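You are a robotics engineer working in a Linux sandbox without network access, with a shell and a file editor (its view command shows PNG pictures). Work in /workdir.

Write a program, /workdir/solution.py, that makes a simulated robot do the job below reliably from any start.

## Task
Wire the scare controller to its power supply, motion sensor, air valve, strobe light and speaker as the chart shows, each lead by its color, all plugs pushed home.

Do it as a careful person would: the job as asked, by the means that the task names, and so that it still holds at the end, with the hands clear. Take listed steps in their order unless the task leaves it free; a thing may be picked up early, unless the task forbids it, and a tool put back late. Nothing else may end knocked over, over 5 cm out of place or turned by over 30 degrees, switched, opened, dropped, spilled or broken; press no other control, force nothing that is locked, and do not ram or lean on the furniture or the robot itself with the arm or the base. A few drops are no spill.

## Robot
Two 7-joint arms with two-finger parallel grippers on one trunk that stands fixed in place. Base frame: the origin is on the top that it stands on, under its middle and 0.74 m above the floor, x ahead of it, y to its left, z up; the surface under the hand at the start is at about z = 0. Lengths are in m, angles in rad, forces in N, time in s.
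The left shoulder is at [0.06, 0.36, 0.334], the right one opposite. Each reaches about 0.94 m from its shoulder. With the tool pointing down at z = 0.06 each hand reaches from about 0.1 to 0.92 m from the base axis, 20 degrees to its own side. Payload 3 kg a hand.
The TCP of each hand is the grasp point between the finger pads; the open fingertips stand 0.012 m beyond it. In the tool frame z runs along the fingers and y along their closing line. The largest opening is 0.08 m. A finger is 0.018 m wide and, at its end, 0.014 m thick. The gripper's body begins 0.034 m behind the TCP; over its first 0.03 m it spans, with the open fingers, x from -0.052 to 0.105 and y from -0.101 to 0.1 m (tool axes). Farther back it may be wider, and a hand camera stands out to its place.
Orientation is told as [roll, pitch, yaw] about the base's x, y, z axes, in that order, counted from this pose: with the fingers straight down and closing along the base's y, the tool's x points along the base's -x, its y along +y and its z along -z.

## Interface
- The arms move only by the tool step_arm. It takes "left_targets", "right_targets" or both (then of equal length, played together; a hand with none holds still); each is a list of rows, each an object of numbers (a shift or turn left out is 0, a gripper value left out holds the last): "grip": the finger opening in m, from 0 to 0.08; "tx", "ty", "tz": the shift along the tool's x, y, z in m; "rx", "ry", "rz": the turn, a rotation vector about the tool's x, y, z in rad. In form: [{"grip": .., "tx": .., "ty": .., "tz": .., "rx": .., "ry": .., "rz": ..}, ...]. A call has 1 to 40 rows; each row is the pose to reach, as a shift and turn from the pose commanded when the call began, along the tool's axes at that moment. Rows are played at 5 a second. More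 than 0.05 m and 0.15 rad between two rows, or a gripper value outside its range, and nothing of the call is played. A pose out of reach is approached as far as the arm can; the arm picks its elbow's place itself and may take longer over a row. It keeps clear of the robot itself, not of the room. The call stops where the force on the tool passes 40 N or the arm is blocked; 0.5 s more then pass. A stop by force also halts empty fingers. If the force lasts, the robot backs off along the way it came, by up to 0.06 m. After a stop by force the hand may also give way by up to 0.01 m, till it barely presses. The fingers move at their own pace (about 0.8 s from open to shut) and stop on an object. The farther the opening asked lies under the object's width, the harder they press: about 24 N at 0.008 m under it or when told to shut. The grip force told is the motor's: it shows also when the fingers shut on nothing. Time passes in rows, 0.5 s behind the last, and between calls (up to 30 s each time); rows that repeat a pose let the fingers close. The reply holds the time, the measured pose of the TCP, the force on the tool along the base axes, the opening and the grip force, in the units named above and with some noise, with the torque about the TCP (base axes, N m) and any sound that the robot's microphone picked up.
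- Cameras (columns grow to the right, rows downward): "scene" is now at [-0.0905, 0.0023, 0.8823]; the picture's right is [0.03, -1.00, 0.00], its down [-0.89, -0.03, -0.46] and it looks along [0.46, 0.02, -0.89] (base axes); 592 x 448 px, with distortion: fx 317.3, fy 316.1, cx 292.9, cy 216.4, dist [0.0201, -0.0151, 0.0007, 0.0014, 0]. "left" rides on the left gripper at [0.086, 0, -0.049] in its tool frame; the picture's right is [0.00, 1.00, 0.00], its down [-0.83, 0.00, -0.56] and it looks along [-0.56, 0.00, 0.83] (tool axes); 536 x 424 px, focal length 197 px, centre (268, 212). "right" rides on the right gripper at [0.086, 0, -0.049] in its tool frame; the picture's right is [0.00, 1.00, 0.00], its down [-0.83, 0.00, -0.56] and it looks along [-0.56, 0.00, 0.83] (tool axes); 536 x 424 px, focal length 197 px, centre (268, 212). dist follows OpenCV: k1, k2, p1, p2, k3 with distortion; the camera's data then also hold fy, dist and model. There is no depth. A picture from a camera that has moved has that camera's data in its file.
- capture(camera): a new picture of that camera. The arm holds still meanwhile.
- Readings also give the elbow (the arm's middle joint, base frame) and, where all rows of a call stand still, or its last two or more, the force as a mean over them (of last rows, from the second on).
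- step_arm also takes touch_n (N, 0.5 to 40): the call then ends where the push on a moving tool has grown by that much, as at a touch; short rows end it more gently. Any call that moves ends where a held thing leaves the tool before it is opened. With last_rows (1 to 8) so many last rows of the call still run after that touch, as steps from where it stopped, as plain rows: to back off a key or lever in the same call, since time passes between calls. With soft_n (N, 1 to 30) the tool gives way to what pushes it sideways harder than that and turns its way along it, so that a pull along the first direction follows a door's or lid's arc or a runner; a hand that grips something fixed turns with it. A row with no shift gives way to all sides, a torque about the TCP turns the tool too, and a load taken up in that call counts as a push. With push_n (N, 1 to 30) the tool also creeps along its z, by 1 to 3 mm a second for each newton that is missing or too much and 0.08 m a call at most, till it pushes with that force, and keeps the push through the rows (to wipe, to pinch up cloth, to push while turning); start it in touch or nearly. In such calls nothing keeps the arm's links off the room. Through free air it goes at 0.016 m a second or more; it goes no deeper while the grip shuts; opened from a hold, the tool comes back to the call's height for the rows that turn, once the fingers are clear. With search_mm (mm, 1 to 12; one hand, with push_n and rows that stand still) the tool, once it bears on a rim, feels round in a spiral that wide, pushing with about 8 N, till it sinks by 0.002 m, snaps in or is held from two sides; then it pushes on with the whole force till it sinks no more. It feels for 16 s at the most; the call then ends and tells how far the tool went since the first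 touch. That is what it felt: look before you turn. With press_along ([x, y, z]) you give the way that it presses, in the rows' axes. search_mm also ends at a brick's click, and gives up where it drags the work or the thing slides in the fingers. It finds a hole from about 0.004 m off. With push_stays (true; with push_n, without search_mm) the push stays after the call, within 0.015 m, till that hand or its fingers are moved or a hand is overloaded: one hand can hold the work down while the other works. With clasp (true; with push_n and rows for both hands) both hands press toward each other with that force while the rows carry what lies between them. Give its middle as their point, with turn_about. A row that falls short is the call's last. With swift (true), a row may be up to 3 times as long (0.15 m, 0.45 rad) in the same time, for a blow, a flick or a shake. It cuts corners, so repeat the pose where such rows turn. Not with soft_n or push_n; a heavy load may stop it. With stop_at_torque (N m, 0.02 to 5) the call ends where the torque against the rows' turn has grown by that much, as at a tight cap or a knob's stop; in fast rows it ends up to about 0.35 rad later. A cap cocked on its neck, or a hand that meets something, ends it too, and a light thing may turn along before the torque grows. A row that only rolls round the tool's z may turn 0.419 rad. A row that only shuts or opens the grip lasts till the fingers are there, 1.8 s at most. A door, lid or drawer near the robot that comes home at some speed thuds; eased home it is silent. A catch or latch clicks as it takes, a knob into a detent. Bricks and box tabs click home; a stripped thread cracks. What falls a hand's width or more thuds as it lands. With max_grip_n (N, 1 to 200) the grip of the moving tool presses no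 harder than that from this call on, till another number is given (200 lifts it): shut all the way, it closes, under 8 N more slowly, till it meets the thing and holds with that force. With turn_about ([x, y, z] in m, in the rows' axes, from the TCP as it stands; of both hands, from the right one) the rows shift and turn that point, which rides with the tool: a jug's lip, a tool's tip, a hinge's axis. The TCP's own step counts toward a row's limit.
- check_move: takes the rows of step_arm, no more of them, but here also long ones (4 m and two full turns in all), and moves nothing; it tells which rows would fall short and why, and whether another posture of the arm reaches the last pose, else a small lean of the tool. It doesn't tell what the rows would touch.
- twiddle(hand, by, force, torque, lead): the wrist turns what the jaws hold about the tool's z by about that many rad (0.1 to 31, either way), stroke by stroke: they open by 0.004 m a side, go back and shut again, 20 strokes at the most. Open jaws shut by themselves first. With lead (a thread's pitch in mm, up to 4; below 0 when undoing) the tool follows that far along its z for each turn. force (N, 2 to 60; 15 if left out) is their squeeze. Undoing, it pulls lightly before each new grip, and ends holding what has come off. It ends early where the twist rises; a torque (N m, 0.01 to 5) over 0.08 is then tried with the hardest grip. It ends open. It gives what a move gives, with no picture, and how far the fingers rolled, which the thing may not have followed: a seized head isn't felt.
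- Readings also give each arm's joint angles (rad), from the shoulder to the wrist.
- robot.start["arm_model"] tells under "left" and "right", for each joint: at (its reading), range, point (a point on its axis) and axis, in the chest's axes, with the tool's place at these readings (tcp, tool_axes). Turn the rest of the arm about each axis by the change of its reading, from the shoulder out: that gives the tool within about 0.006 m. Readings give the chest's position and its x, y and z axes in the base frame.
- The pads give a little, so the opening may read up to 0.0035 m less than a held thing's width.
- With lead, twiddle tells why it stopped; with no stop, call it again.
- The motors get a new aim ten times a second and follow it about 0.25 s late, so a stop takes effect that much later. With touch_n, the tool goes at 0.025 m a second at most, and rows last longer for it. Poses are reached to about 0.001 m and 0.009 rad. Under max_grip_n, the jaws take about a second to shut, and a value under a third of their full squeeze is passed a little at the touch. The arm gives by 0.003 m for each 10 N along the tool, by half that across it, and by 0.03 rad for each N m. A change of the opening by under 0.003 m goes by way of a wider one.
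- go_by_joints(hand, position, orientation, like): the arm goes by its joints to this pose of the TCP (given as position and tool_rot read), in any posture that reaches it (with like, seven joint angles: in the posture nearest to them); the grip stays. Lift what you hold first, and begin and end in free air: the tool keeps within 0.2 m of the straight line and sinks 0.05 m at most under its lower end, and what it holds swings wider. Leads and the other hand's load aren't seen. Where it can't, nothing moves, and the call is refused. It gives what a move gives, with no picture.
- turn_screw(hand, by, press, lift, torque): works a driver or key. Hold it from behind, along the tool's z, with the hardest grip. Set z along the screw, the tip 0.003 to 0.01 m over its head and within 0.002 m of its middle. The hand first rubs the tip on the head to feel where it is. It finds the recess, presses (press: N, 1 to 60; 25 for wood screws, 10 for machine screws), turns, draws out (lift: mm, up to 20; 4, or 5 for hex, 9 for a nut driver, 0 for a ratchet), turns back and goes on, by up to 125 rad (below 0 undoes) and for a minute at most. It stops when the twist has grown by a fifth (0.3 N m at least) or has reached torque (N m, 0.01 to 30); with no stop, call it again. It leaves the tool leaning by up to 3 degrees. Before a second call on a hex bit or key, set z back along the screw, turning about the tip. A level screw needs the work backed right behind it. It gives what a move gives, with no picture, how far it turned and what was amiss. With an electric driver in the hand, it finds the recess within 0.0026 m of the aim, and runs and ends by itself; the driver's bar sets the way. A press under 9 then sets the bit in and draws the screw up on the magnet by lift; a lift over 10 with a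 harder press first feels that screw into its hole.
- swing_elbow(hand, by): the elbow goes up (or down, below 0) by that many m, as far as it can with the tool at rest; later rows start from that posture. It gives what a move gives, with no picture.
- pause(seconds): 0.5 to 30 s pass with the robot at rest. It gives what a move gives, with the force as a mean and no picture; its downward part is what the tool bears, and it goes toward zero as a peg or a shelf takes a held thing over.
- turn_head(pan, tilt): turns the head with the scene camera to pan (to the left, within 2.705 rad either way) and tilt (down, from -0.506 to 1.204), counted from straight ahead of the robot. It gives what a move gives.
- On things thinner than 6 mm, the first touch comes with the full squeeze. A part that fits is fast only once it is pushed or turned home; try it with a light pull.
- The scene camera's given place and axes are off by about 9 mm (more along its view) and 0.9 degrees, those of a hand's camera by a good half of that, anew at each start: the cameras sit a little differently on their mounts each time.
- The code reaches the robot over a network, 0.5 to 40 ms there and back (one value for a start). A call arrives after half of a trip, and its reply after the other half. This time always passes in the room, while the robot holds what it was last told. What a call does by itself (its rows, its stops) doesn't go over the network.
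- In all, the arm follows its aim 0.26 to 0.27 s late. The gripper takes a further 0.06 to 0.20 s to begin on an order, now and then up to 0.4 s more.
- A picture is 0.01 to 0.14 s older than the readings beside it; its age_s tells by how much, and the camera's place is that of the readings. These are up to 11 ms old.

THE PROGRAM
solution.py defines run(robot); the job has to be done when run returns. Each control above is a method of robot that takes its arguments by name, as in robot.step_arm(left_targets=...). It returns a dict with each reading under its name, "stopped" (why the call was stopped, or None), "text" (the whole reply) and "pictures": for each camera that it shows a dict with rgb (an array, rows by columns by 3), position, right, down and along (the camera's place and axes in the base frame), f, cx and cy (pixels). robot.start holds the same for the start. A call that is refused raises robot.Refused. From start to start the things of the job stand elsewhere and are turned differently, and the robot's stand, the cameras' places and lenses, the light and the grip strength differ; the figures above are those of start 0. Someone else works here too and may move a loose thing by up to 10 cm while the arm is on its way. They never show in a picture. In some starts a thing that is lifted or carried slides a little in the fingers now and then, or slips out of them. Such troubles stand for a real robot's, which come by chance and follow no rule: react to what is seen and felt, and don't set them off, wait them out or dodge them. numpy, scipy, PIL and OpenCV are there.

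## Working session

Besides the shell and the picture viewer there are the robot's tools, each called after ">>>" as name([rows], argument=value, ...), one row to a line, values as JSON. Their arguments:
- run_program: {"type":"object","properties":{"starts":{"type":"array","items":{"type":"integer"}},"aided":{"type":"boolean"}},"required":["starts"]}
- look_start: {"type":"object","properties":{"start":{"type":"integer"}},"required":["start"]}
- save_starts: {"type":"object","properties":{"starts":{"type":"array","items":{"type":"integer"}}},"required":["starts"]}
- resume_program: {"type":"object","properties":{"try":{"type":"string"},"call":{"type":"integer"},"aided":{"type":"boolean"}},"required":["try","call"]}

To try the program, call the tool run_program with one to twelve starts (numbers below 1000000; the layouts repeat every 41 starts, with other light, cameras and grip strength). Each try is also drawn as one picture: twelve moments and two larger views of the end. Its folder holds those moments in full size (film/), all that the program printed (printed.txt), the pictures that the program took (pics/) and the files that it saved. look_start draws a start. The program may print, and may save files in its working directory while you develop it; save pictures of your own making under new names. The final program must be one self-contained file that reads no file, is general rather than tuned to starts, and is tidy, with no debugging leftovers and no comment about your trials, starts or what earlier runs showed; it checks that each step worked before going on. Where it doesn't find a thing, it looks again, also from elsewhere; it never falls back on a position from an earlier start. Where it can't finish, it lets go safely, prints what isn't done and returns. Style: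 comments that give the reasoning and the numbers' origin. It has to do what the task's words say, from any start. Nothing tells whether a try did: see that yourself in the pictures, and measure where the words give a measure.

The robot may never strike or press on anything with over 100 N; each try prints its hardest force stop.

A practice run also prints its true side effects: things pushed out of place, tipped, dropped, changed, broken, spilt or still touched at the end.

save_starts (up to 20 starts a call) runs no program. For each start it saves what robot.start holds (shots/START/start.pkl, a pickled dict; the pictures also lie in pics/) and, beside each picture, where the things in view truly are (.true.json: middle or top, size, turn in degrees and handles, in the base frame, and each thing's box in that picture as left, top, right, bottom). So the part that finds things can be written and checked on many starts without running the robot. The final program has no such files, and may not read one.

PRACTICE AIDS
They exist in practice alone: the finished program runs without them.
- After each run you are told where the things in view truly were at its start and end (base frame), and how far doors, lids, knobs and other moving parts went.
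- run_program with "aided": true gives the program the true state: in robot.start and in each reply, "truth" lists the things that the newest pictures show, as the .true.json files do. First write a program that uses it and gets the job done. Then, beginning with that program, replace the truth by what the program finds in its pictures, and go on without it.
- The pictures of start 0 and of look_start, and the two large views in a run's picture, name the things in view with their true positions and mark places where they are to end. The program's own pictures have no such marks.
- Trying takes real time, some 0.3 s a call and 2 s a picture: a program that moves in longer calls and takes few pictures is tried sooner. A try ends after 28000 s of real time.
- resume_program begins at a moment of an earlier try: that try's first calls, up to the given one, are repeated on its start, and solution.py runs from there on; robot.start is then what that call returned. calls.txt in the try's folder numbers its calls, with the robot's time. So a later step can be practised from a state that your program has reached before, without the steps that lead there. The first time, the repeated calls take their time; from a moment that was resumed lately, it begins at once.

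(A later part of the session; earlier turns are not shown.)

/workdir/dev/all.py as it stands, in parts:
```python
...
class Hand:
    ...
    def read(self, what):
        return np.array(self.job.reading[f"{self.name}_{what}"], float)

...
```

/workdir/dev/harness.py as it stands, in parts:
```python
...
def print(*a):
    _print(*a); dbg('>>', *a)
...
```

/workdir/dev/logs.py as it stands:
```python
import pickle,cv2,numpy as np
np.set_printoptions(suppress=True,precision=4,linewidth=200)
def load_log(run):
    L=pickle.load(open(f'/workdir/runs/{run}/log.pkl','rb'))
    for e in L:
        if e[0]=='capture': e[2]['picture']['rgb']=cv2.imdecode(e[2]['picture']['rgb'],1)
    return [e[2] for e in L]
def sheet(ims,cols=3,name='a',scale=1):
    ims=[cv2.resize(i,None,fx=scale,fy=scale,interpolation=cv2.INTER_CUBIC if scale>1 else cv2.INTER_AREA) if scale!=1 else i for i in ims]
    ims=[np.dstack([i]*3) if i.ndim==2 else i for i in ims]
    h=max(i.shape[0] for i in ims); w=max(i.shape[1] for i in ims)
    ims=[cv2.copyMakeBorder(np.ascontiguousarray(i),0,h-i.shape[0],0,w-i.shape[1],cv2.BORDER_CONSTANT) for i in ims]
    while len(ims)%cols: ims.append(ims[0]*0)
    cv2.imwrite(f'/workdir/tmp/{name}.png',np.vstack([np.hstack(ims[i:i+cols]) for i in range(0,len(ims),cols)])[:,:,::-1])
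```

```bash
cd /workdir/runs/010_start0; ls; wc log.txt; head -150 log.txt | cut -c1-330
```

```text
calls.txt
film
film.png
log.pkl
log.txt
pics
printed.txt
solution.py
  1727  39982 232301 log.txt
    #1 l t=1.8 [0.4995, 0.3596, 0.5498] [-0.002, -0.004, 0.0] F [1.4, 0.3, -0.6] w 0.0799   
    #2 r t=3.9 [0.5004, -0.3597, 0.5485] [0.0, 0.0, 0.0] F [-0.3, -0.1, -0.4] w 0.0802   
    #3 l t=6.4 [0.4206, 0.0635, 0.3002] [0.002, 0.0, 0.0] F [0.6, 0.4, -0.6] w 0.0799   
    #4 l t=8.1 [0.4653, 0.0468, 0.2409] [-0.005, -0.703, 0.03] F [0.7, -0.4, -0.4] w 0.0799   
    #5 picture 1 left
    #6 l t=10.3 [0.4137, 0.0491, 0.1494] [0.0, -0.199, 0.019] F [-0.5, 0.2, 0.0] w 0.0799   
    #7 picture 2 left
sockets [2, 3, 4, 5, 6] [0.4469 0.0458 0.    ] -0.0006013774934790777 [ 0.0007 -1.2994  1.2689  0.7084 -2.4694 -2.5289] 0.029674197601110563
    #8 l t=13.1 [0.4175, 0.0044, 0.1147] [0.006, -0.349, 0.702] F [0.0, 0.0, -0.5] w 0.0799   
    #9 picture 3 left
sockets [0, 1, 2, 3, 4, 5, 6] [0.4508 0.0445 0.    ] -0.0012196539602728556 [-1.2179  0.7787  3.9762 -2.8253 -3.213  -1.8649] 0.04261529401915709
    #10 l t=16.1 [0.3517, 0.0455, 0.1104] [-0.005, 0.199, -0.002] F [-0.7, 0.1, 0.0] w 0.0799   
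    #11 picture 4 left
sockets [1, 3, 4, 5, 7] [0.4509 0.0445 0.    ] -0.0006128226449795101 [-1.3414  0.8333  4.3044 -2.5355 -2.5736 -3.4575] 0.08383188412605591
    #12 l t=19.1 [0.42, 0.0849, 0.1147] [0.004, -0.346, -0.707] F [0.8, -0.3, 0.5] w 0.0799   
    #13 picture 5 left
sockets [2, 3, 4, 5, 6, 9] [0.451  0.0446 0.    ] 0.0009179735338865724 [-1.2056  1.3333  4.151  -0.4787 -2.5544 -3.6153] 0.07600681384931818
    #14 l t=22.1 [0.4136, -0.1958, 0.1131] [-0.003, -0.302, 0.0] F [0.5, -0.1, 0.0] w 0.0799   
    #15 picture 6 left
sockets [5, 6, 7, 8, 9] [0.451  0.0446 0.    ] -0.0011207266394231612 [-0.9962  1.4706  4.0944  0.0461 -3.7402 -2.2543] 0.10482916219429228
    #16 l t=26.9 [0.4974, 0.3586, 0.5476] [0.004, 0.0, 0.002] F [-0.3, -1.1, -0.1] w 0.0799   
    #17 r t=29.2 [0.4182, -0.0605, 0.3002] [-0.004, 0.0, -0.002] F [-0.5, 0.4, 0.1] w 0.0802   
    #18 r t=31.4 [0.4042, 0.0433, 0.1484] [0.005, -0.197, 0.002] F [0.0, 0.3, -0.7] w 0.0802   
    #19 picture 7 right
sockets [2, 3, 4, 5, 6] [0.451  0.0446 0.    ] -0.0011526823131460047 [-7.1426  3.0144  3.4779 -1.5843  0.57   -2.6103] 0.09161423134231939
    #20 r t=34.0 [0.4191, 0.0869, 0.1186] [0.0, -0.349, -0.703] F [0.7, -0.4, -0.1] w 0.0802   
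    #21 picture 8 right
sockets [2, 3, 4, 5, 6, 7, 9] [0.4511 0.0448 0.    ] -0.001067358735250746 [-6.8221  4.2302  3.6871  2.4266 -0.0207 -5.7898] 0.12572932598699538
    #22 r t=37.0 [0.3515, 0.045, 0.1082] [-0.002, 0.199, -0.002] F [0.2, -0.2, 0.3] w 0.0802   
    #23 picture 9 right
sockets [1, 2, 3, 4, 5, 7] [0.4511 0.0448 0.    ] -0.0009354925011991354 [-6.8684  3.8078  4.2083  0.1421  0.2589 -1.6965] 0.1379624104542927
    #24 r t=40.0 [0.4205, 0.0051, 0.1152] [-0.002, -0.353, 0.7] F [-0.3, -0.5, 0.3] w 0.0802   
    #25 picture 10 right
sockets [0, 2, 3, 4, 5, 6] [0.4511 0.0451 0.    ] -0.0011202809406236876 [-7.3242  3.1565  3.8756 -2.6763  3.8041 -1.1848] 0.16556251340696804
    #26 r t=42.6 [0.4102, 0.224, 0.1104] [0.002, -0.304, 0.0] F [-0.1, 0.6, -1.0] w 0.0802   
    #27 picture 11 right
sockets [0, 1, 2, 3, 4] [0.4511 0.0452 0.    ] -0.0006667103379905913 [-7.2381  3.6736  3.6119 -0.1655  3.3116 -2.591 ] 0.19199790481850698
    #28 r t=45.4 [0.4229, 0.175, 0.2195] [0.0, 0.602, -0.003] F [1.0, -0.7, 0.2] w 0.0802   
    #29 picture 12 right
    #30 r t=48.2 [0.4219, -0.173, 0.224] [0.0, 0.595, -0.002] F [0.4, 0.6, -1.4] w 0.0802   
    #31 picture 13 right
option blue 5 [0.42   0.1271 0.0079] 75 m0.77 c0.00 (np.float64(3.09), 'along', 'right', array([ 0.3144,  0.1871,  0.0219, -0.267 ,  0.33  ,  0.    ]))
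option blue 8 [ 0.4024 -0.3417  0.0079] -86 m0.77 c0.00 (np.float64(1.83), 'along', 'left', array([ 0.2421, -0.2488,  0.0222, -0.2278,  0.25  ,  0.    ]))
== step 48.2 blue 8 along left move 1.83
Grasp(hand=<<run_path>.Hand object at 0x7f96917dda90>, kind='along', turn=1.5707963267948966, lean=0.25, opening=0.04, low=0.0015, aside=0.0, cost=0.35) 0.07220320886821785 0.0
    #32 r t=53.0 [0.4973, -0.3604, 0.5468] [0.002, -0.005, 0.002] F [0.8, 0.3, -0.5] w 0.0802   
    #33 l t=55.5 [0.4195, 0.058, 0.3001] [0.004, 0.001, 0.003] F [-0.1, -0.7, -0.3] w 0.0799   
    #35 l t=59.6 [0.3971, -0.3413, 0.1179] [-0.012, -0.251, 0.071] F [0.7, 0.3, 0.0] w 0.0402   
    #36 picture 14 left
aim 1 [ 0.3999 -0.3426  0.0111] [-84.7698  -0.3383] m0.90 c0.00 ERR [-0.6 -2.   4.1] tilt 90/90 yaw 6.0
    #37 l t=61.0 [0.3952, -0.3426, 0.0582] [0.0, -0.249, 0.094] F [-0.7, 0.4, 0.7] w 0.0402   
    #38 picture 15 left
aim 2 [ 0.4019 -0.3424  0.0077] [-83.5202  -1.5341] m0.88 c0.00 ERR [-0.6 -0.   0.7] tilt 90/92 yaw 6.0
    #39 l t=61.9 [0.3977, -0.3439, 0.0395] [0.007, -0.251, 0.11] F [0.4, -0.2, 0.2] w 0.0402   
    #40 l t=62.6 [0.3984, -0.3427, 0.0401] [-0.002, -0.25, 0.112] F [-0.5, 0.9, 0.9] w 0.0402   
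    #41 l t=64.6 [0.4005, -0.3413, 0.0229] [-0.002, -0.25, 0.112] F [-0.3, 0.1, 0.0] w 0.0402 {'touch_n': 4.0}  
    #42 l t=65.7 [0.4003, -0.3415, 0.0234] [-0.002, -0.25, 0.112] F [-0.5, -0.3, 2.3] w 0.029   
    #43 l t=68.7 [0.2421, -0.2499, 0.0347] [0.0, -0.251, -0.222] F [-0.3, 0.0, 0.4] w 0.029   
    #44 l t=70.3 [0.2411, -0.2484, 0.0234] [0.002, -0.251, -0.231] F [0.0, -0.4, 0.7] w 0.029 {'touch_n': 4.0} stopped in row 4 (left hand): the force on the tool changed by as much as was asked; the commanded pose now li 
    #45 l t=71.3 [0.2411, -0.2484, 0.0233] [0.002, -0.251, -0.231] F [0.0, 0.3, 0.2] w 0.0398   
    #46 l t=72.6 [0.2418, -0.249, 0.1206] [0.002, -0.251, -0.231] F [-0.6, 0.0, 0.3] w 0.0398   
    #47 l t=75.2 [0.4212, -0.1735, 0.2182] [-0.007, 0.597, -0.005] F [-0.6, -0.3, -0.2] w 0.0799   
    #48 picture 16 left
    #49 l t=78.0 [0.4205, 0.1748, 0.2217] [0.003, 0.597, 0.0] F [-0.8, -0.1, -0.2] w 0.0799   
    #50 picture 17 left
option blue 5 [0.4308 0.175  0.0084] 83 m0.70 c0.00 (np.float64(2.05), 'along', 'right', array([ 0.3174,  0.2007,  0.0222, -0.1183,  0.25  ,  0.    ]))
option blue 8 [ 0.2435 -0.2488  0.0076] -107 m0.82 c0.00 (np.float64(0.16), 'across', 'left', None)
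== step 78.0 blue 8 across left in 0.16
Grasp(hand=<<run_path>.Hand object at 0x7f96917dda90>, kind='across', turn=0.0, lean=0.26, opening=0.028, low=0.0045, aside=0.0, cost=0.12) -1.8743755949399294 -0.0
    #52 l t=84.0 [0.2453, -0.247, 0.11] [0.002, -0.257, -1.873] F [-0.1, -0.6, -0.7] w 0.028   
    #53 picture 18 left
aim 1 [ 0.2445 -0.2464  0.0102] [-107.5335    5.8346] m0.89 c0.00 ERR [-3.5  0.4  3.6] tilt 90/84 yaw 164.0
    #54 l t=85.5 [0.2444, -0.2416, 0.0528] [0.002, -0.257, -1.873] F [0.5, -0.9, -0.3] w 0.028   
    #55 picture 19 left
aim 2 [ 0.2433 -0.2499  0.0043] [-108.0538   21.2824] m0.85 c0.00 ERR [-1.2  0.3 -2.4] tilt 90/69 yaw 164.0
    #56 l t=86.3 [0.2454, -0.2483, 0.0355] [-0.007, -0.258, -1.888] F [0.0, -0.1, 0.5] w 0.028   
    #57 l t=87.1 [0.244, -0.2468, 0.0356] [0.006, -0.265, -1.89] F [0.0, -0.6, -0.2] w 0.028   
    #58 l t=89.0 [0.2454, -0.2463, 0.0168] [0.002, -0.256, -1.881] F [-0.5, -0.6, -0.1] w 0.028 {'touch_n': 4.0}  
    #59 l t=90.0 [0.2453, -0.2461, 0.0163] [0.002, -0.256, -1.881] F [0.2, 0.1, 0.0] w 0.0134   
    #60 l t=91.3 [0.2495, -0.2303, 0.1062] [0.002, -0.256, -1.881] F [0.7, 0.1, -0.7] w 0.0134   
    #61 l t=95.3 [0.3613, -0.2193, 0.1049] [-0.005, 0.305, -0.007] F [-0.6, -0.8, 0.4] w 0.0134   
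    #62 picture 20 left
held [-0.0017 -0.0008  0.0101] -6.6154022899777765 -> [0.0005 0.0003 0.0104] -0.30648447012310576 m0.80 c0.00 ERR [-2.3 -0.1 -0.6] tilt 58/107 yaw -1.0
    #63 l t=97.1 [0.416, -0.2168, 0.0521] [0.0, -0.051, 0.003] F [0.6, -0.3, -0.9] w 0.0134   
    #64 l t=97.9 [0.4161, -0.217, 0.0502] [0.0, -0.049, -0.005] F [-0.9, 0.7, 0.4] w 0.0134   
    #65 l t=98.6 [0.416, -0.2173, 0.0513] [0.0, -0.049, 0.004] F [-0.2, -0.2, 0.2] w 0.0134   
    #66 l t=102.3 [0.425, -0.2187, 0.0502] [0.007, -0.043, 0.0] F [-2.1, 0.1, 0.3] w 0.0134 {'touch_n': 16.0} stopped in row 16 (left hand): the force on the tool changed by as much as was asked; the commanded pose now l 
pushed [10.9914  1.4805  1.0932] False
    #67 l t=108.5 [0.4303, -0.2184, 0.0558] [0.021, -0.033, -0.002] F [-1.6, 0.7, -0.1] w 0.0134 {'push_n': 18.0, 'search_mm': 6.0, 'press_along': [-0.9990754203953727, -0.0009675986803915498, 0.04298102039973884]} stopped in row 5 (left hand): it sank and bears again, or is held from two sides; the commanded pose is now th the 
searched [ 5.6914  1.1805 -4.5068] False
    #68 l t=109.8 [0.4158, -0.2172, 0.0514] [0.0, -0.045, -0.002] F [0.7, -0.9, 0.1] w 0.0134   
    #69 l t=111.0 [0.4146, -0.2162, 0.1063] [0.0, -0.044, -0.002] F [0.1, 0.6, 0.6] w 0.0134   
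    #70 l t=112.3 [0.3609, -0.2195, 0.1037] [0.0, 0.295, -0.002] F [-0.4, 0.3, -0.3] w 0.0134   
    #71 picture 21 left
held [0.0005 0.     0.0104] -0.30648447012310576 -> [0.0014 0.0003 0.0095] 0.17661963124330624 m0.81 c0.00 ERR [-2.4 -0.3  0.3] tilt 61/107 yaw 1.0
    #72 l t=114.2 [0.4171, -0.216, 0.0495] [0.0, -0.049, 0.005] F [0.6, -0.4, -0.8] w 0.0134   
    #73 l t=114.9 [0.4171, -0.2175, 0.0508] [0.002, -0.049, -0.004] F [-0.2, 0.0, -0.4] w 0.0134   
    #74 l t=118.0 [0.4249, -0.2186, 0.051] [0.005, -0.049, -0.004] F [-2.1, -0.2, -1.3] w 0.0134 {'touch_n': 16.0} stopped in row 13 (left hand): the force on the tool changed by as much as was asked; the commanded pose now l 
pushed [12.0131  1.2772 -0.4428] False
    #75 l t=123.0 [0.4315, -0.2182, 0.0547] [0.007, -0.036, 0.007] F [1.6, -0.3, -0.8] w 0.0133 {'push_n': 18.0, 'search_mm': 6.0, 'press_along': [-0.9987941914439061, 0.003088342233470974, 0.04899617617899343]} stopped in row 5 (left hand): it sank and bears again, or is held from two sides; the commanded pose is now th the lef
searched [ 5.4131  0.8772 -4.1428] False
    #76 l t=124.3 [0.4164, -0.2179, 0.0517] [0.004, -0.045, -0.002] F [0.1, 0.0, 0.0] w 0.0133   
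    #77 l t=125.5 [0.4163, -0.2162, 0.106] [0.004, -0.045, 0.0] F [-1.0, 0.9, -0.2] w 0.0133   
>> blue lead: the plug did not go in
    #78 l t=127.4 [0.321, -0.2173, 0.0326] [0.0, -0.257, -0.002] F [-0.8, 0.3, -0.3] w 0.0133   
    #79 l t=129.1 [0.3206, -0.2179, 0.0244] [0.0, -0.255, -0.002] F [-0.4, -0.4, 1.0] w 0.0133 {'touch_n': 4.0} stopped in row 5 (left hand): the force on the tool changed by as much as was asked; the commanded pose now li 
    #80 l t=130.0 [0.3209, -0.2174, 0.0246] [0.0, -0.264, -0.002] F [0.2, -0.4, 0.1] w 0.0255   
    #81 l t=131.3 [0.3203, -0.2174, 0.1198] [0.0, -0.264, -0.003] F [0.5, -0.3, 0.3] w 0.0252   
    #82 l t=133.7 [0.4212, -0.1729, 0.2187] [-0.005, 0.595, -0.005] F [0.7, 0.6, -0.3] w 0.0801   
    #83 picture 22 left
    #84 l t=136.5 [0.4211, 0.1734, 0.2233] [0.0, 0.595, -0.002] F [0.7, -0.4, 0.6] w 0.0801   
    #85 picture 23 left
option blue 5 [0.4108 0.1431 0.0078] 58 m0.79 c0.00 (np.float64(2.83), 'cable', 'right', array([0.2178, 0.2662, 0.0125, 2.5739, 0.    , 0.    ]))
option blue 8 [ 0.3232 -0.2266  0.0082] -20 m0.75 c0.00 (np.float64(1.7), 'along', 'left', array([ 0.276 , -0.2033,  0.0226, -1.6206,  0.09  ,  0.    ]))
== step 136.5 blue 8 along left move 1.7
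Grasp(hand=<<run_path>.Hand object at 0x7f96917dda90>, kind='along', turn=-1.5707963267948966, lean=0.09, opening=0.04, low=0.0015, aside=0.0, cost=0.318) -1.9206375387435028 0.0
    #87 l t=142.9 [0.3241, -0.2266, 0.1116] [-0.002, -0.091, -1.916] F [0.2, -0.9, 0.4] w 0.0403   
    #88 picture 24 left
aim 1 [ 0.3244 -0.2252  0.0136] [-20.6358  -0.2641] m0.88 c0.00 ERR [0.  0.9 1.6] tilt 92/90 yaw -116.0
    #89 l t=144.4 [0.3242, -0.2236, 0.0601] [-0.003, -0.089, -1.93] F [0.1, 0.3, 0.2] w 0.0403   
    #90 picture 25 left
aim 2 [ 0.3243 -0.2254  0.0129] [-20.8826   0.013 ] m0.86 c0.00 ERR [0.  0.6 0.9] tilt 92/90 yaw -116.0
    #91 l t=145.2 [0.3248, -0.2237, 0.0459] [0.004, -0.086, -1.941] F [-0.5, 0.2, 0.0] w 0.0403   
    #92 l t=147.2 [0.3258, -0.2232, 0.0294] [-0.005, -0.089, -1.93] F [-0.7, -0.3, -0.4] w 0.0403 {'touch_n': 4.0}  
    #93 l t=148.6 [0.326, -0.2232, 0.0293] [-0.002, -0.092, -1.93] F [-0.1, 0.6, 0.9] w 0.029   
    #94 l t=150.5 [0.2754, -0.2032, 0.0348] [0.0, -0.089, -1.627] F [0.1, -0.7, -0.5] w 0.029   
    #95 l t=152.2 [0.2761, -0.2035, 0.0244] [0.0, -0.089, -1.618] F [0.2, -0.5, 0.6] w 0.0291 {'touch_n': 4.0} stopped in row 4 (left hand): the force on the tool changed by as much as was asked; the commanded pose now li 
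    #96 l t=153.2 [0.2761, -0.2035, 0.0243] [0.0, -0.089, -1.618] F [-0.5, 0.3, -0.6] w 0.0398   
    #97 l t=154.7 [0.2767, -0.202, 0.1199] [0.0, -0.089, -1.618] F [-0.1, 0.3, 0.4] w 0.0398   
    #98 l t=158.6 [0.42, -0.175, 0.2196] [-0.003, 0.595, -0.005] F [-0.2, 0.5, -0.8] w 0.0802   
    #99 picture 26 left
    #100 l t=161.4 [0.4224, 0.1764, 0.2179] [-0.002, 0.595, 0.002] F [0.1, 0.2, 0.8] w 0.0802   
    #101 picture 27 left
option blue 5 [0.4108 0.1433 0.0078] 59 m0.80 c0.00 (np.float64(2.74), 'cable', 'left', array([0.1963, 0.0484, 0.0125, 0.4165, 0.    , 0.    ]))
option blue 8 [ 0.2712 -0.23    0.0077] -37 m0.81 c0.00 (np.float64(0.73), 'across', 'left', None)
== step 161.4 blue 8 across left in 0.73
Grasp(hand=<<run_path>.Hand object at 0x7f96917dda90>, kind='across', turn=0.0, lean=0.26, opening=0.028, low=0.0045, aside=0.0, cost=0.12) -0.6460360123189188 -0.0
    #103 l t=166.4 [0.2652, -0.2291, 0.1095] [0.0, -0.26, -0.646] F [-0.4, -0.7, 0.9] w 0.0284   
    #104 picture 28 left
aim 1 [ 0.2689 -0.2288  0.0105] [-37.4244   5.8902] m0.88 c0.00 ERR [-3.4 -0.1  3.8] tilt 90/84 yaw -126.0
    #105 l t=167.9 [0.269, -0.2276, 0.053] [0.002, -0.258, -0.655] F [0.3, -0.4, 0.2] w 0.0284   
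    #106 picture 29 left
aim 2 [ 0.2713 -0.2304  0.0055] [-37.4195  20.8969] m0.87 c0.00 ERR [-1.4  0.1 -1.1] tilt 90/69 yaw -126.0
    #107 l t=168.7 [0.2691, -0.2292, 0.0354] [0.002, -0.258, -0.655] F [0.1, 0.2, -0.3] w 0.0284   
    #108 l t=170.7 [0.2691, -0.2282, 0.0196] [0.002, -0.258, -0.655] F [0.6, 0.1, -0.8] w 0.0284 {'touch_n': 4.0}  
    #109 l t=171.6 [0.2691, -0.2275, 0.0192] [-0.005, -0.265, -0.653] F [1.2, 0.0, -0.8] w 0.0133   
    #110 l t=173.0 [0.2565, -0.217, 0.1057] [-0.005, -0.264, -0.653] F [-1.1, -0.4, 0.8] w 0.0133   
    #111 l t=175.1 [0.3607, -0.2194, 0.1057] [0.0, 0.297, 0.007] F [-0.2, 1.0, -0.4] w 0.0133   
    #112 picture 30 left
held [-0.0002 -0.0008  0.0127] -5.713428813207662 -> [-0.0016  0.0003  0.0145] -2.7498885905330837 m0.79 c0.00 ERR [-0.6 -0.1 -1.8] tilt 58/104 yaw -2.0
```

View /workdir/runs/010_start0/film.png

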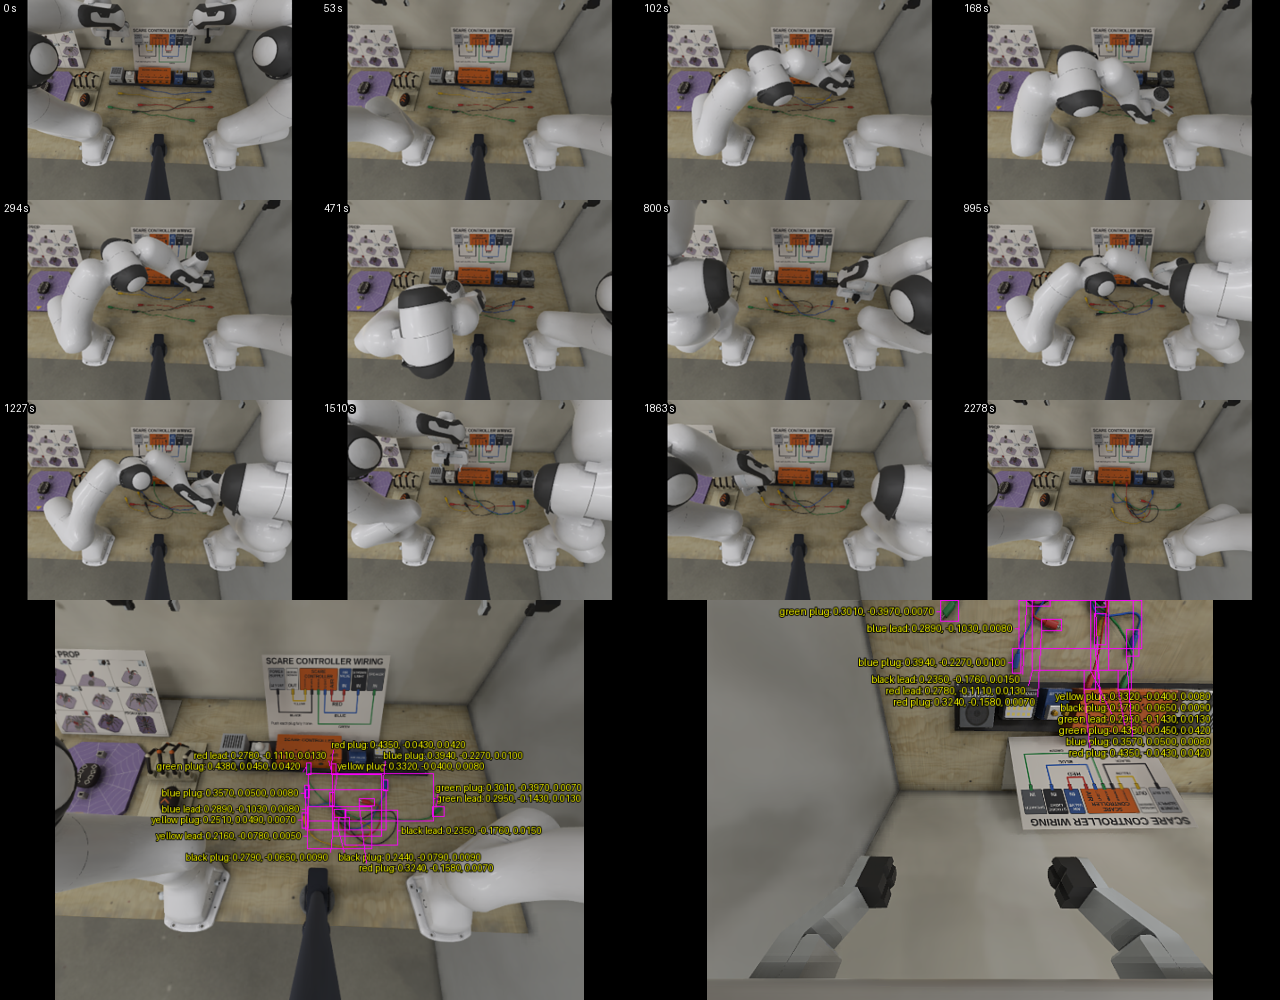

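```bash
cd /workdir/dev; cat > t9.py <<'E'
from logs import *
dbg=print
exec(open('all.py').read())
L=load_log('010_start0')
print(len(L))
print(L[20]['truth'][:4])
ims=[]
for i in (14,15,18,19,20,29,30):
    p=L[i]['picture']; im=p['rgb']
    ims.append(im[150:400,170:370])
sheet(ims,4,'a',2)
E
python3 t9.py
```

```text
267
[{'name': 'yellow lead', 'centre': [0.351, 0.044, 0.003], 'corners': [[0.366, 0.258, 0.007], [0.336, -0.17, 0.007], [0.336, -0.17, 0.007], [0.366, 0.258, 0.007]], 'top_z': 0.007}, {'name': 'yellow plug', 'centre': [0.368, 0.283, 0.007], 'size': [0.014, 0.014, 0.054], 'yaw': 176.0, 'tilt': 90, 'foot_top_z': [0.0, 0.015]}, {'name': 'yellow plug', 'centre': [0.334, -0.195, 0.007], 'size': [0.014, 0.014, 0.054], 'yaw': -3.0, 'tilt': 90, 'foot_top_z': [0.0, 0.015]}, {'name': 'black lead', 'centre': [0.275, -0.066, 0.004], 'corners': [[0.235, 0.143, 0.007], [0.235, 0.143, 0.007], [0.337, -0.271, 0.007], [0.337, -0.271, 0.007]], 'top_z': 0.007}]
```

View /workdir/tmp/a.png

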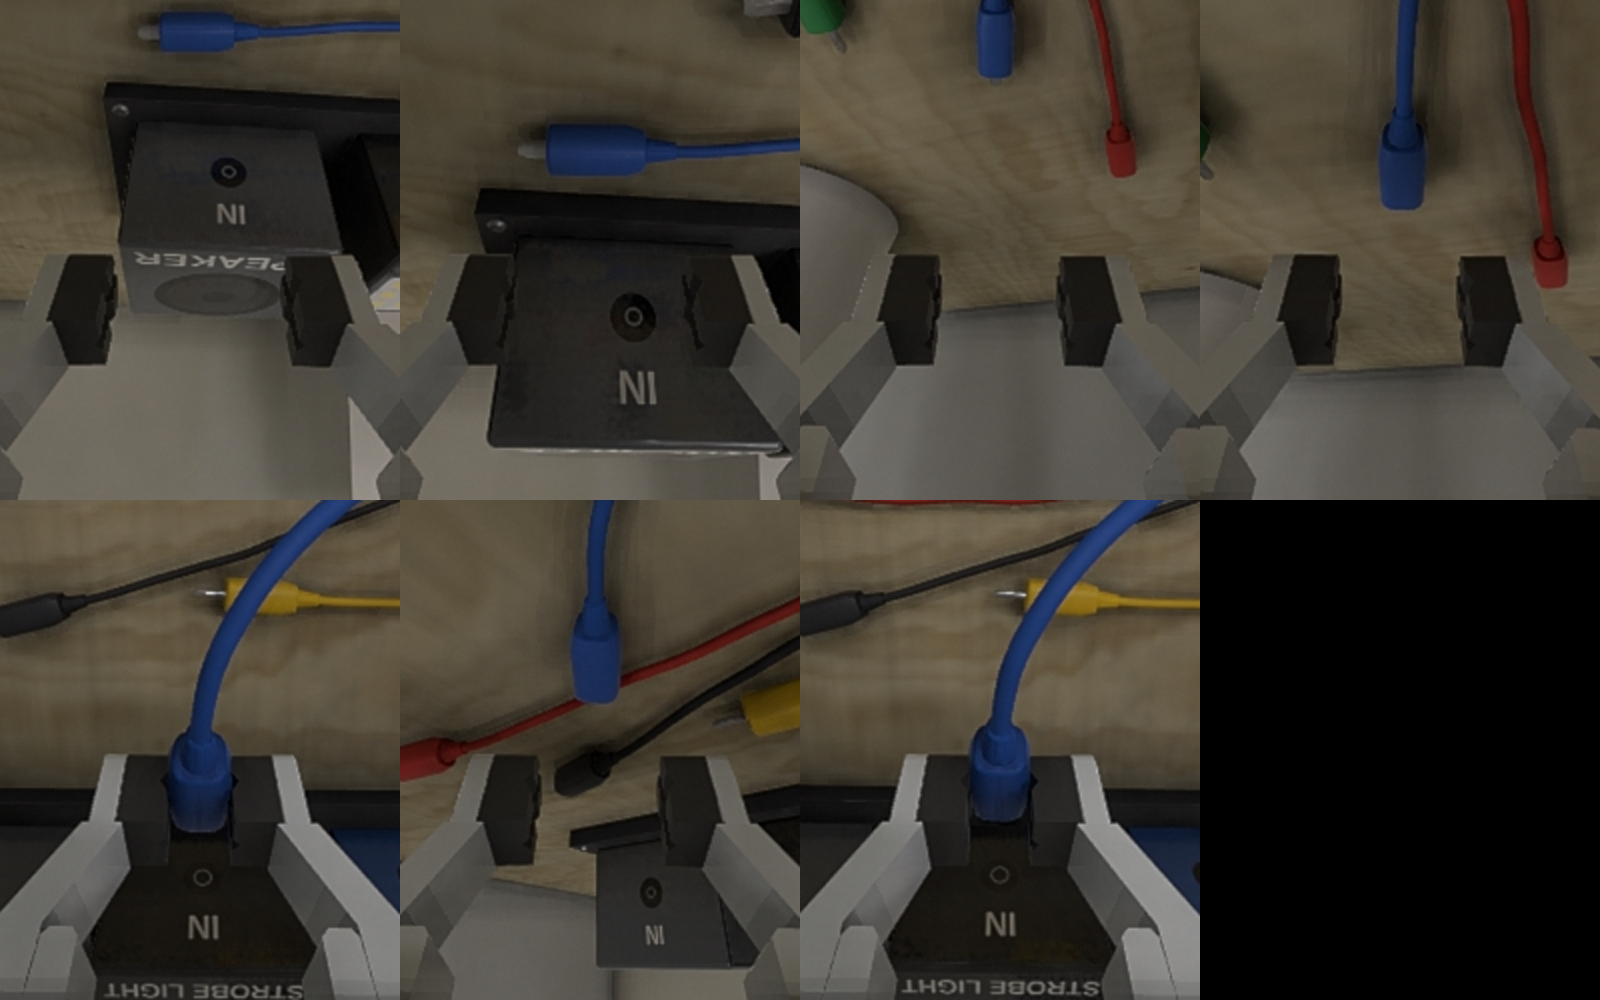

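```bash
cd /workdir/runs/010_start0; grep -E "^(==|>>|pushed|searched|held|aim 2)" log.txt | cut -c1-200 | head -230
```

```text
== step 48.2 blue 8 along left move 1.83
aim 2 [ 0.4019 -0.3424  0.0077] [-83.5202  -1.5341] m0.88 c0.00 ERR [-0.6 -0.   0.7] tilt 90/92 yaw 6.0
== step 78.0 blue 8 across left in 0.16
aim 2 [ 0.2433 -0.2499  0.0043] [-108.0538   21.2824] m0.85 c0.00 ERR [-1.2  0.3 -2.4] tilt 90/69 yaw 164.0
held [-0.0017 -0.0008  0.0101] -6.6154022899777765 -> [0.0005 0.0003 0.0104] -0.30648447012310576 m0.80 c0.00 ERR [-2.3 -0.1 -0.6] tilt 58/107 yaw -1.0
pushed [10.9914  1.4805  1.0932] False
searched [ 5.6914  1.1805 -4.5068] False
held [0.0005 0.     0.0104] -0.30648447012310576 -> [0.0014 0.0003 0.0095] 0.17661963124330624 m0.81 c0.00 ERR [-2.4 -0.3  0.3] tilt 61/107 yaw 1.0
pushed [12.0131  1.2772 -0.4428] False
searched [ 5.4131  0.8772 -4.1428] False
>> blue lead: the plug did not go in
== step 136.5 blue 8 along left move 1.7
aim 2 [ 0.3243 -0.2254  0.0129] [-20.8826   0.013 ] m0.86 c0.00 ERR [0.  0.6 0.9] tilt 92/90 yaw -116.0
== step 161.4 blue 8 across left in 0.73
aim 2 [ 0.2713 -0.2304  0.0055] [-37.4195  20.8969] m0.87 c0.00 ERR [-1.4  0.1 -1.1] tilt 90/69 yaw -126.0
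held [-0.0002 -0.0008  0.0127] -5.713428813207662 -> [-0.0016  0.0003  0.0145] -2.7498885905330837 m0.79 c0.00 ERR [-0.6 -0.1 -1.8] tilt 58/104 yaw -2.0
pushed [9.537  0.1891 0.3092] False
searched [-7.763  -0.6109  1.5092] False
held [-0.0016  0.      0.0145] -2.7498885905330837 -> [0.003  0.0002 0.0079] 0.3789933423314117 m0.81 c0.00 ERR [ 0.9  0.2 10.1] tilt 4/107 yaw 0.0
pushed [-2.9763 -0.3992 -0.0755] False
searched [-2.9763 -4.3992 -6.0755] False
>> blue lead: the plug did not go in
== step 236.6 blue 8 across left in 1.52
aim 2 [ 0.3008 -0.2233  0.0106] [-7.193  14.6779] m0.81 c0.02 ERR [-3.2  0.3  0.5] tilt 86/75 yaw -84.0
held [ 0.0003 -0.0009  0.0122] 0.619823517508154 -> [-0.0017  0.0003  0.0146] -0.9371946898765098 m0.76 c0.00 ERR [-1.4  0.3 -1.7] tilt 54/106 yaw -26.0
pushed [8.6778 0.2666 0.3635] False
searched [-8.0222 -0.2334 -1.7365] False
held [-0.0017  0.      0.0146] -0.9371946898765098 -> [0.0026 0.0001 0.0082] 0.09081824571187196 m0.81 c0.00 ERR [0.5 0.2 9.4] tilt 3/107 yaw 0.0
pushed [-3.3366 -0.736   0.2292] False
searched [-3.4366 -3.536  -6.7708] False
>> blue lead: the plug did not go in
== step 307.4 blue 8 reversed left move 2.02
>> blue lead: the arm can't make that move
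== step 313.3 yellow 1 along right move 1.33
aim 2 [0.367  0.2809 0.0083] [85.9425 -0.1654] m0.88 c0.00 ERR [-1.2  0.8  1.3] tilt 90/90 yaw 176.0
== step 343.4 yellow 1 across right in 0.07
aim 2 [0.3224 0.2771 0.0027] [86.6833 20.3043] m0.75 c0.00 ERR [-0.3 -0.4 -3.7] tilt 90/70 yaw -2.0
held [0.0005 0.0004 0.0079] -5.292812714159809 -> [-0.0006  0.0013  0.0124] -4.656140613096562 m0.79 c0.00 ERR [ 1.8  1.1 -4.9] tilt 59/102 yaw -173.0
pushed [11.3108 -0.6509 -0.0534] False
searched [ 4.1108  0.0491 -2.7534] False
held [-0.0006  0.      0.0124] -4.656140613096562 -> [-0.0016  0.0011  0.0156] -21.81654157492143 m0.77 c0.00 ERR [ 0.6  1.2 -8.3] tilt 59/85 yaw -174.0
pushed [11.6827  0.9868  0.2835] False
searched [ 4.5827  0.7868 -5.4165] False
>> yellow lead: the plug did not go in
== step 404.0 yellow 2 across left in 0.63
aim 2 [ 0.3391 -0.1672  0.0051] [-85.73   20.031] m0.83 c0.00 ERR [-2.2  0.4 -0.5] tilt 90/70 yaw -176.0
held [0.0008 0.0014 0.0087] -5.134204779745694 -> [0.0019 0.0004 0.0134] -13.779893990879382 m0.77 c0.03 ERR [-3.7  0.8 -2.8] tilt 58/93 yaw 0.0
pushed [17.4802  0.5142  0.8828] False
searched [10.3802 -0.5858 -6.5172] False
held [0.0019 0.     0.0134] -13.779893990879382 -> [0.0033 0.0002 0.013 ] -34.41023496144526 m0.80 c0.04 ERR [-5.7  0.2 -0.1] tilt 63/73 yaw 1.0
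pushed [ 2.0226  0.572  -2.5438] False
searched [ 1.9226 -3.328  -1.2438] False
>> yellow lead: the plug did not go in
== step 479.6 yellow 1 across right in 0.71
aim 2 [0.331  0.2613 0.0037] [34.0308 21.724 ] m0.86 c0.00 ERR [-0.4  0.  -2.7] tilt 90/68 yaw 125.0
held [-0.001  -0.0005  0.0085] -6.540812776946358 -> [-0.0036  0.001   0.0151] -9.420111216430154 m0.76 c0.00 ERR [ 2.5  1.2 -6.8] tilt 58/98 yaw 171.0
pushed [ 9.9309 -0.1234  0.0302] False
searched [ 3.1309  0.5766 -2.7698] False
held [-0.0036  0.      0.0151] -9.420111216430154 -> [-0.0029  0.0015  0.0168] -43.77691968109886 m0.75 c0.00 ERR [-3.2  1.2 -6.4] tilt 59/63 yaw 173.0
pushed [16.8462 -0.6178  0.9079] False
searched [16.9462  1.5822 -5.1921] False
>> yellow lead: the plug did not go in
== step 553.0 yellow 1 across right in 1.01
aim 2 [0.3239 0.2209 0.0036] [ 3.1982 18.7922] m0.79 c0.00 ERR [ 0.8  0.9 -6.3] tilt 79/71 yaw 135.0
held [0.0011 0.0001 0.0088] -3.895748165766272 -> [0.0004 0.0013 0.0165] -55.8581044399436 m0.70 c0.00 ERR [-6.6  1.7 -7.4] tilt 48/51 yaw 167.0
pushed [20.1072  0.082  -0.5294] False
searched [18.5072 -0.018  -4.3294] False
held [0.0004 0.     0.0165] -55.8581044399436 -> [0.0048 0.0012 0.0147] -50.3254220411352 m0.69 c0.00 ERR [-6.8  2.2 -3.7] tilt 46/57 yaw 170.0
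>> yellow lead: stopped in row 8 (right hand): the force on the tool passed its limit at 40 N (the readings are from after the stop); the commanded pose is now the measured one
== step 606.6 black 3 across right in 0.29
aim 2 [ 0.3441 -0.2965  0.0031] [-72.8232  14.6402] m0.87 c0.00 ERR [ 1.6  0.3 -4.5] tilt 90/75 yaw 55.0
held [-0.0004 -0.0001  0.009 ] 0.37129976961784195 -> [-0.003   0.0005  0.0057] -30.28347685186604 m0.88 c0.07 ERR [ 5.2  0.8 -1. ] tilt 59/77 yaw 1.0
pushed [ 7.6266 -0.7074  0.2603] False
searched [ 7.8266 -4.3074  1.4603] False
held [-0.003   0.      0.0057] -30.28347685186604 -> [-0.0017  0.0003  0.0055] -45.84602925896415 m0.86 c0.06 ERR [ 4.7  1.2 -1.1] tilt 59/61 yaw 1.0
pushed [12.9143 -0.276   0.1013] False
searched [12.7143  7.524  -8.8987] False
>> black lead: the plug did not go in
== step 685.9 black 0 across right in 0.52
>> black lead: the arm can't make that move
== step 691.6 black 3 across right in 1.02
aim 2 [0.3396 0.1033 0.0067] [ 58.8028 -13.2393] m0.76 c0.00 ERR [ 7.3  1.1 -1.7] tilt 83/103 yaw 138.0
>> black lead: the fingers shut to 0.0157 m
== step 712.2 black 0 along right move 1.41
aim 2 [0.2355 0.1671 0.005 ] [ 74.8921 -11.3738] m0.77 c0.00 ERR [ 2.5 -3.  -2.7] tilt 90/101 yaw -179.0
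>> black lead: the fingers shut to 0.0000 m
== step 732.7 red 7 across left in 0.35
>> red lead: stopped in row 7 (right hand): the arm was blocked (forearm on something outside); the commanded pose is now the measured one
== step 741.5 red 7 across left in 0.87
>> red lead: stopped in row 13 (right hand): the arm was blocked (forearm on something outside); the commanded pose is now the measured one
== step 751.5 red 7 across left in 1.36
>> red lead: stopped in row 12 (right hand): the arm was blocked (forearm on something outside); the commanded pose is now the measured one
== step 762.0 red 7 along right move 1.49
aim 2 [ 0.286  -0.3382  0.0072] [-96.7151  -0.4789] m0.89 c0.00 ERR [-0.8 -0.1  0.1] tilt 90/90 yaw -7.0
== step 792.1 red 7 along right move 1.72
aim 2 [ 0.2728 -0.309   0.0068] [-96.3769  -0.0166] m0.90 c0.00 ERR [-1.  -0.3 -0.2] tilt 90/90 yaw -7.0
== step 822.0 red 7 across left in 1.72
>> red lead: the arm can't make that move
== step 835.2 green 9 across left in 0.29
aim 2 [ 0.1869 -0.2092  0.0044] [-97.8566  20.7858] m0.87 c0.00 ERR [-0.7  0.7 -1.7] tilt 90/69 yaw 172.0
held [-0.001  -0.0009  0.0111] -5.888874280963465 -> [-0.0028  0.0002  0.0139] -0.34328182930817286 m0.80 c0.00 ERR [ 1.3 -0.  -1.9] tilt 58/107 yaw 2.0
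pushed [11.7602  0.1778 -0.6833] False
searched [ 4.2602  0.6778 -4.4833] False
held [-0.0028  0.      0.0139] -0.34328182930817286 -> [-0.0027  0.0005  0.0142] 2.488829690583376 m0.81 c0.00 ERR [ 1.3  0.  -2.3] tilt 59/109 yaw 1.0
pushed [ 5.0653  0.7547 -1.4928] False
searched [ 4.2653  1.2547 -1.4928] False
>> green lead: the plug did not go in
== step 902.4 green 4 across right in 0.62
aim 2 [0.2361 0.134  0.006 ] [79.3472 19.9746] m0.82 c0.01 ERR [-3.1 -0.   0.8] tilt 90/70 yaw -9.0
>> green lead: a finger landed on something
== step 925.2 green 9 across left in 0.86
aim 2 [ 0.3267 -0.3249  0.0047] [-2.6097 21.3163] m0.87 c0.00 ERR [-1.  -0.  -1.3] tilt 90/69 yaw -91.0
held [0.0008 0.0008 0.0106] -6.304847027232682 -> [-0.0004  0.0004  0.0144] -3.709823893893565 m0.79 c0.00 ERR [ 1.3  0.7 -3.5] tilt 58/103 yaw -11.0
pushed [11.5244  1.3459  0.4339] False
searched [-6.7756  3.8459 -2.9661] False
held [-0.0004  0.      0.0144] -3.709823893893565 -> [0.0055 0.0003 0.0076] 10.15870340985983 m0.85 c0.00 ERR [-0.2  0.2  8.6] tilt 10/117 yaw 0.0
pushed [ 0.0104  0.3628 -1.6849] False
searched [ 0.0104  4.7628 -0.6849] False
>> green lead: the plug did not go in
== step 1009.2 green 9 across left in 1.22
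>> green lead: the arm can't make that move
== step 1015.3 green 9 reversed left move 1.27
aim 2 [ 0.3143 -0.3376  0.0089] [ 3.0694 -0.0933] m0.84 c0.00 ERR [ 0.3 -0.5  0.9] tilt 90/90 yaw -87.0
== step 1045.3 green 9 reversed left move 1.43
aim 2 [ 0.3346 -0.2943  0.0087] [  6.3716 -25.5683] m0.86 c0.00 ERR [-0.9  0.1 -1.8] tilt 80/116 yaw 3.0
== step 1074.5 green 9 reversed left move 1.85
aim 2 [ 0.3349 -0.3295  0.0077] [ 8.8138 -2.1518] m0.85 c0.00 ERR [-1.1 -0.  -0.4] tilt 90/92 yaw -81.0
== step 1104.9 green 4 along left move 1.73
>> green lead: the arm can't make that move
== step 1111.2 green 9 reversed left move 2.07
aim 2 [ 0.3347 -0.2968  0.0074] [ 10.0518 -25.4482] m0.85 c0.00 ERR [-0.9 -0.2 -2. ] tilt 85/115 yaw -40.0
== step 1141.2 green 4 cable left move 2.57
== step 1166.9 green 4 across right in 1.11
aim 2 [0.1948 0.0427 0.0041] [49.0599 21.8868] m0.81 c0.03 ERR [-0.7  0.1 -2. ] tilt 90/68 yaw -36.0
held [-0.0002  0.0003  0.0146] -6.588583333603883 -> [-0.0015  0.001   0.0142] 8.398813139557847 m0.90 c0.00 ERR [0.8 0.7 0.1] tilt 63/116 yaw 176.0
pushed [-0.6821 -0.3086  0.4747] True
== step 1204.1 green 9 along left move 2.66
aim 2 [ 0.2631 -0.315   0.0074] [-24.9655  -2.02  ] m0.91 c0.00 ERR [-0.2  0.1  0.3] tilt 90/92 yaw -113.0
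== step 1236.9 green 9 across left in 2.79
>> green lead: the arm can't make that move
== step 1242.3 green 9 along left move 2.8
aim 2 [ 0.2917 -0.3568  0.0072] [-37.0716  -2.3473] m0.90 c0.00 ERR [ 0.3  0.2 -0.9] tilt 90/92 yaw -125.0
== step 1268.6 green 9 reversed right move 3.01
aim 2 [ 0.3363 -0.3339  0.0078] [-37.0675 -18.0552] m0.84 c0.00 ERR [-1.8  0.3 -3.5] tilt 78/108 yaw -47.0
== step 1301.4 green 9 reversed right move 3.2
aim 2 [ 0.3205 -0.3092  0.0077] [-30.4651 -17.6952] m0.85 c0.00 ERR [-2.7  0.1 -2.8] tilt 80/108 yaw -24.0
== step 1331.4 green 9 reversed right move 3.52
aim 2 [ 0.3223 -0.356   0.0068] [-32.8314  -0.1555] m0.86 c0.00 ERR [-1.9  1.  -1.2] tilt 90/90 yaw -122.0
== step 1359.6 green 9 across left in 4.33
aim 2 [ 0.3245 -0.3269  0.0053] [-35.9058  14.3109] m0.81 c0.00 ERR [-0.7 -0.1 -3.1] tilt 80/76 yaw -29.0
held [-0.0005  0.0007  0.0113] 0.3576168297595457 -> [-0.0012  0.0006  0.0117] 12.339102261358354 m0.77 c0.00 ERR [ 0.4  0.8 -1.7] tilt 49/119 yaw 2.0
pushed [12.3772  0.2863 -0.7868] False
searched [ 5.0772  2.8863 -3.1868] False
held [-0.0012  0.      0.0117] 12.339102261358354 -> [-0.0011  0.0005  0.0115] 11.763389624288571 m0.78 c0.00 ERR [ 0.4 -0.1 -1.6] tilt 49/119 yaw 1.0
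pushed [12.5404 -1.0352  0.102 ] False
searched [ 5.0404  2.1648 -3.898 ] False
>> green lead: the plug did not go in
== step 1430.9 green 9 reversed left move 3.81
>> green lead: the arm can't make that move
== step 1436.5 blue 8 across left in 1.7
aim 2 [ 0.3269 -0.2739  0.0082] [-29.4739  14.5442] m0.82 c0.00 ERR [-2.4 -0.1 -0.2] tilt 87/75 yaw -112.0
held [ 0.0013 -0.0008  0.0112] 0.8683302951121553 -> [0.0004 0.0005 0.0127] -1.865193537606773 m0.74 c0.00 ERR [-1.4  0.6 -1.1] tilt 55/105 yaw -41.0
pushed [10.0806  0.452   0.7935] False
searched [-5.8194 -2.248   2.0935] False
held [0.0004 0.     0.0127] -1.865193537606773 -> [0.0049 0.0003 0.0052] 4.338403163716862 m0.83 c0.00 ERR [-1.9 -0.1  9.3] tilt 6/112 yaw -2.0
pushed [-0.8858  0.9161  1.173 ] False
searched [-0.5858  0.2161  3.973 ] False
>> blue lead: the plug did not go in
== step 1509.9 blue 8 across left in 2.07
aim 2 [ 0.3028 -0.2304  0.0094] [ 3.859  15.8167] m0.82 c0.04 ERR [-4.9 -0.   1.8] tilt 87/74 yaw -80.0
held [-0.0003 -0.0006  0.0082] -1.1486694023656694 -> [-0.0003  0.0005  0.0098] 1.7619909899124637 m0.75 c0.00 ERR [-4.2  0.9  0.2] tilt 56/109 yaw -42.0
pushed [13.4269  0.4925 -0.748 ] False
searched [-6.3731  1.5925 -5.848 ] False
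held [-0.0003  0.      0.0098] 1.7619909899124637 -> [0.0037 0.0002 0.0051] 1.0691052004313284 m0.85 c0.00 ERR [-2.1  0.2  9.6] tilt 3/108 yaw 0.0
pushed [-2.1125 -0.5907  0.4649] False
searched [-2.2125 -1.6907 -7.5351] False
>> blue lead: the plug did not go in
== step 1586.2 blue 8 reversed right move 2.14
>> blue lead: the arm can't make that move
== step 1598.5 blue 8 along left move 2.18
aim 2 [ 0.3295 -0.2275  0.0084] [ 8.6972 -3.2085] m0.88 c0.00 ERR [0.6 0.4 0.4] tilt 89/93 yaw -78.0
== step 1628.3 blue 8 along left move 2.32
aim 2 [ 0.3368 -0.2669  0.0084] [-4.1574 -7.4543] m0.88 c0.00 ERR [-0.1  0.1 -0.6] tilt 87/97 yaw -88.0
== step 1653.0 blue 8 along left move 2.59
aim 2 [ 0.3359 -0.2357  0.0081] [ 6.3574 -5.1467] m0.88 c0.00 ERR [-0.   0.3 -0.9] tilt 88/95 yaw -78.0
== step 1678.1 blue 8 across left in 2.58
aim 2 [ 0.3303 -0.2065  0.0087] [17.3519 14.2544] m0.82 c0.00 ERR [-2.5  0.4  1.4] tilt 90/76 yaw -72.0
held [ 0.     -0.0007  0.0078] 0.643412946404426 -> [0.0013 0.0006 0.0079] 4.0104534837514185 m0.77 c0.00 ERR [-4.8 -0.   1.3] tilt 58/111 yaw -47.0
pushed [13.7547  1.7879  1.8754] False
searched [ 8.3547  0.8879 -5.2246] False
held [0.0013 0.     0.0079] 4.0104534837514185 -> [0.0038 0.0002 0.0053] 7.463248329545509 m0.80 c0.00 ERR [-7.5 -0.6  2.2] tilt 61/115 yaw -47.0
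pushed [16.5695  1.2831  0.1556] False
searched [ 7.0695  0.6831 -3.6444] True
== step 1731.9 yellow 1 reversed left move 1.27
aim 2 [0.3209 0.2318 0.0057] [24.8552 -1.6124] m0.74 c0.00 ERR [-2.6 -0.3 -1.4] tilt 90/92 yaw 115.0
>> yellow lead: stopped in row 6 (left hand): the force on the tool passed its limit at 40 N (the readings are from after the stop); the commanded pose is now the measured one
== step 1761.4 yellow 1 across left in 1.7
aim 2 [0.3212 0.2046 0.0088] [32.4011 11.103 ] m0.80 c0.00 ERR [-2.7  0.  -0.3] tilt 81/79 yaw 138.0
held [0.0001 0.0005 0.0071] -1.3618173970179375 -> [-0.0045 -0.0006  0.0131] 0.4832817215605282 m0.70 c0.00 ERR [ 1.5 -0.2 -6.1] tilt 54/108 yaw 137.0
pushed [11.0993  0.5268 -0.2081] False
searched [ 5.5993 -1.7732 -1.2081] False
held [-0.0045  0.      0.0131] 0.4832817215605282 -> [-0.0079 -0.001   0.0158] -6.944155616839351 m0.69 c0.00 ERR [ 4.2 -1.1 -8.7] tilt 54/100 yaw 137.0
pushed [ 8.0648 -0.8708  0.4383] False
searched [ 2.4648 -1.9708 -1.1617] False
>> yellow lead: the plug did not go in
== step 1822.8 yellow 1 reversed left move 1.69
aim 2 [0.3221 0.2166 0.0065] [ 7.3618 -8.0598] m0.67 c0.00 ERR [-2.6  0.3 -2.2] tilt 85/98 yaw 134.0
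== step 1854.3 yellow 1 reversed left move 2.0
aim 2 [0.3225 0.2579 0.0061] [29.4306 -5.6351] m0.78 c0.00 ERR [-1.9 -0.1 -2.3] tilt 88/96 yaw 153.0
== step 1884.2 yellow 1 across right in 2.3
aim 2 [0.3251 0.289  0.0043] [44.0904 19.8954] m0.84 c0.00 ERR [-0.6 -0.1 -3. ] tilt 87/70 yaw 158.0
held [ 0.0009 -0.001   0.0109] -4.998136113774176 -> [-0.0009  0.0011  0.017 ] -11.65712655710173 m0.75 c0.00 ERR [ 1.6  1.  -6.6] tilt 56/96 yaw 173.0
pushed [10.4907 -0.9178 -1.3703] False
searched [ 4.5907 -0.1178 -5.0703] False
held [-0.0009  0.      0.017 ] -11.65712655710173 -> [-0.001   0.0015  0.0187] -42.13989465680189 m0.75 c0.00 ERR [-3.6  0.9 -7.5] tilt 56/65 yaw 174.0
pushed [15.962  -0.1317  1.0361] False
searched [15.662  -6.2317  0.6361] False
>> yellow lead: the plug did not go in
== step 1961.1 yellow 1 reversed right move 2.28
>> yellow lead: the arm can't make that move
== step 1967.0 blue 5 cable left move 2.74
== step 2002.2 blue 5 along left move 2.42
aim 2 [ 0.3567 -0.1338  0.0071] [57.4674 -3.9229] m0.88 c0.19 ERR [-0.3 -1.   0.1] tilt 90/94 yaw -28.0
== step 2024.0 blue 5 across right in 0.62
aim 2 [ 0.3116 -0.025   0.0059] [84.2098 19.0305] m0.84 c0.06 ERR [-1.9 -0.7 -2.6] tilt 84/71 yaw -106.0
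held [-0.0003  0.0009  0.0105] -4.133615791697202 -> [-0.002   0.0008  0.0137] -7.859164764724457 m0.72 c0.00 ERR [-0.6  0.8 -4.9] tilt 53/99 yaw -179.0
pushed [ 9.1551 -1.1916  0.8821] False
searched [ 4.3551 -1.3916 -4.5179] False
held [-0.002   0.      0.0137] -7.859164764724457 -> [-0.0004  0.0013  0.0135] -44.119743390501846 m0.75 c0.00 ERR [-5.   0.7 -4. ] tilt 61/63 yaw -180.0
pushed [16.5872 -0.3022  0.8849] False
```

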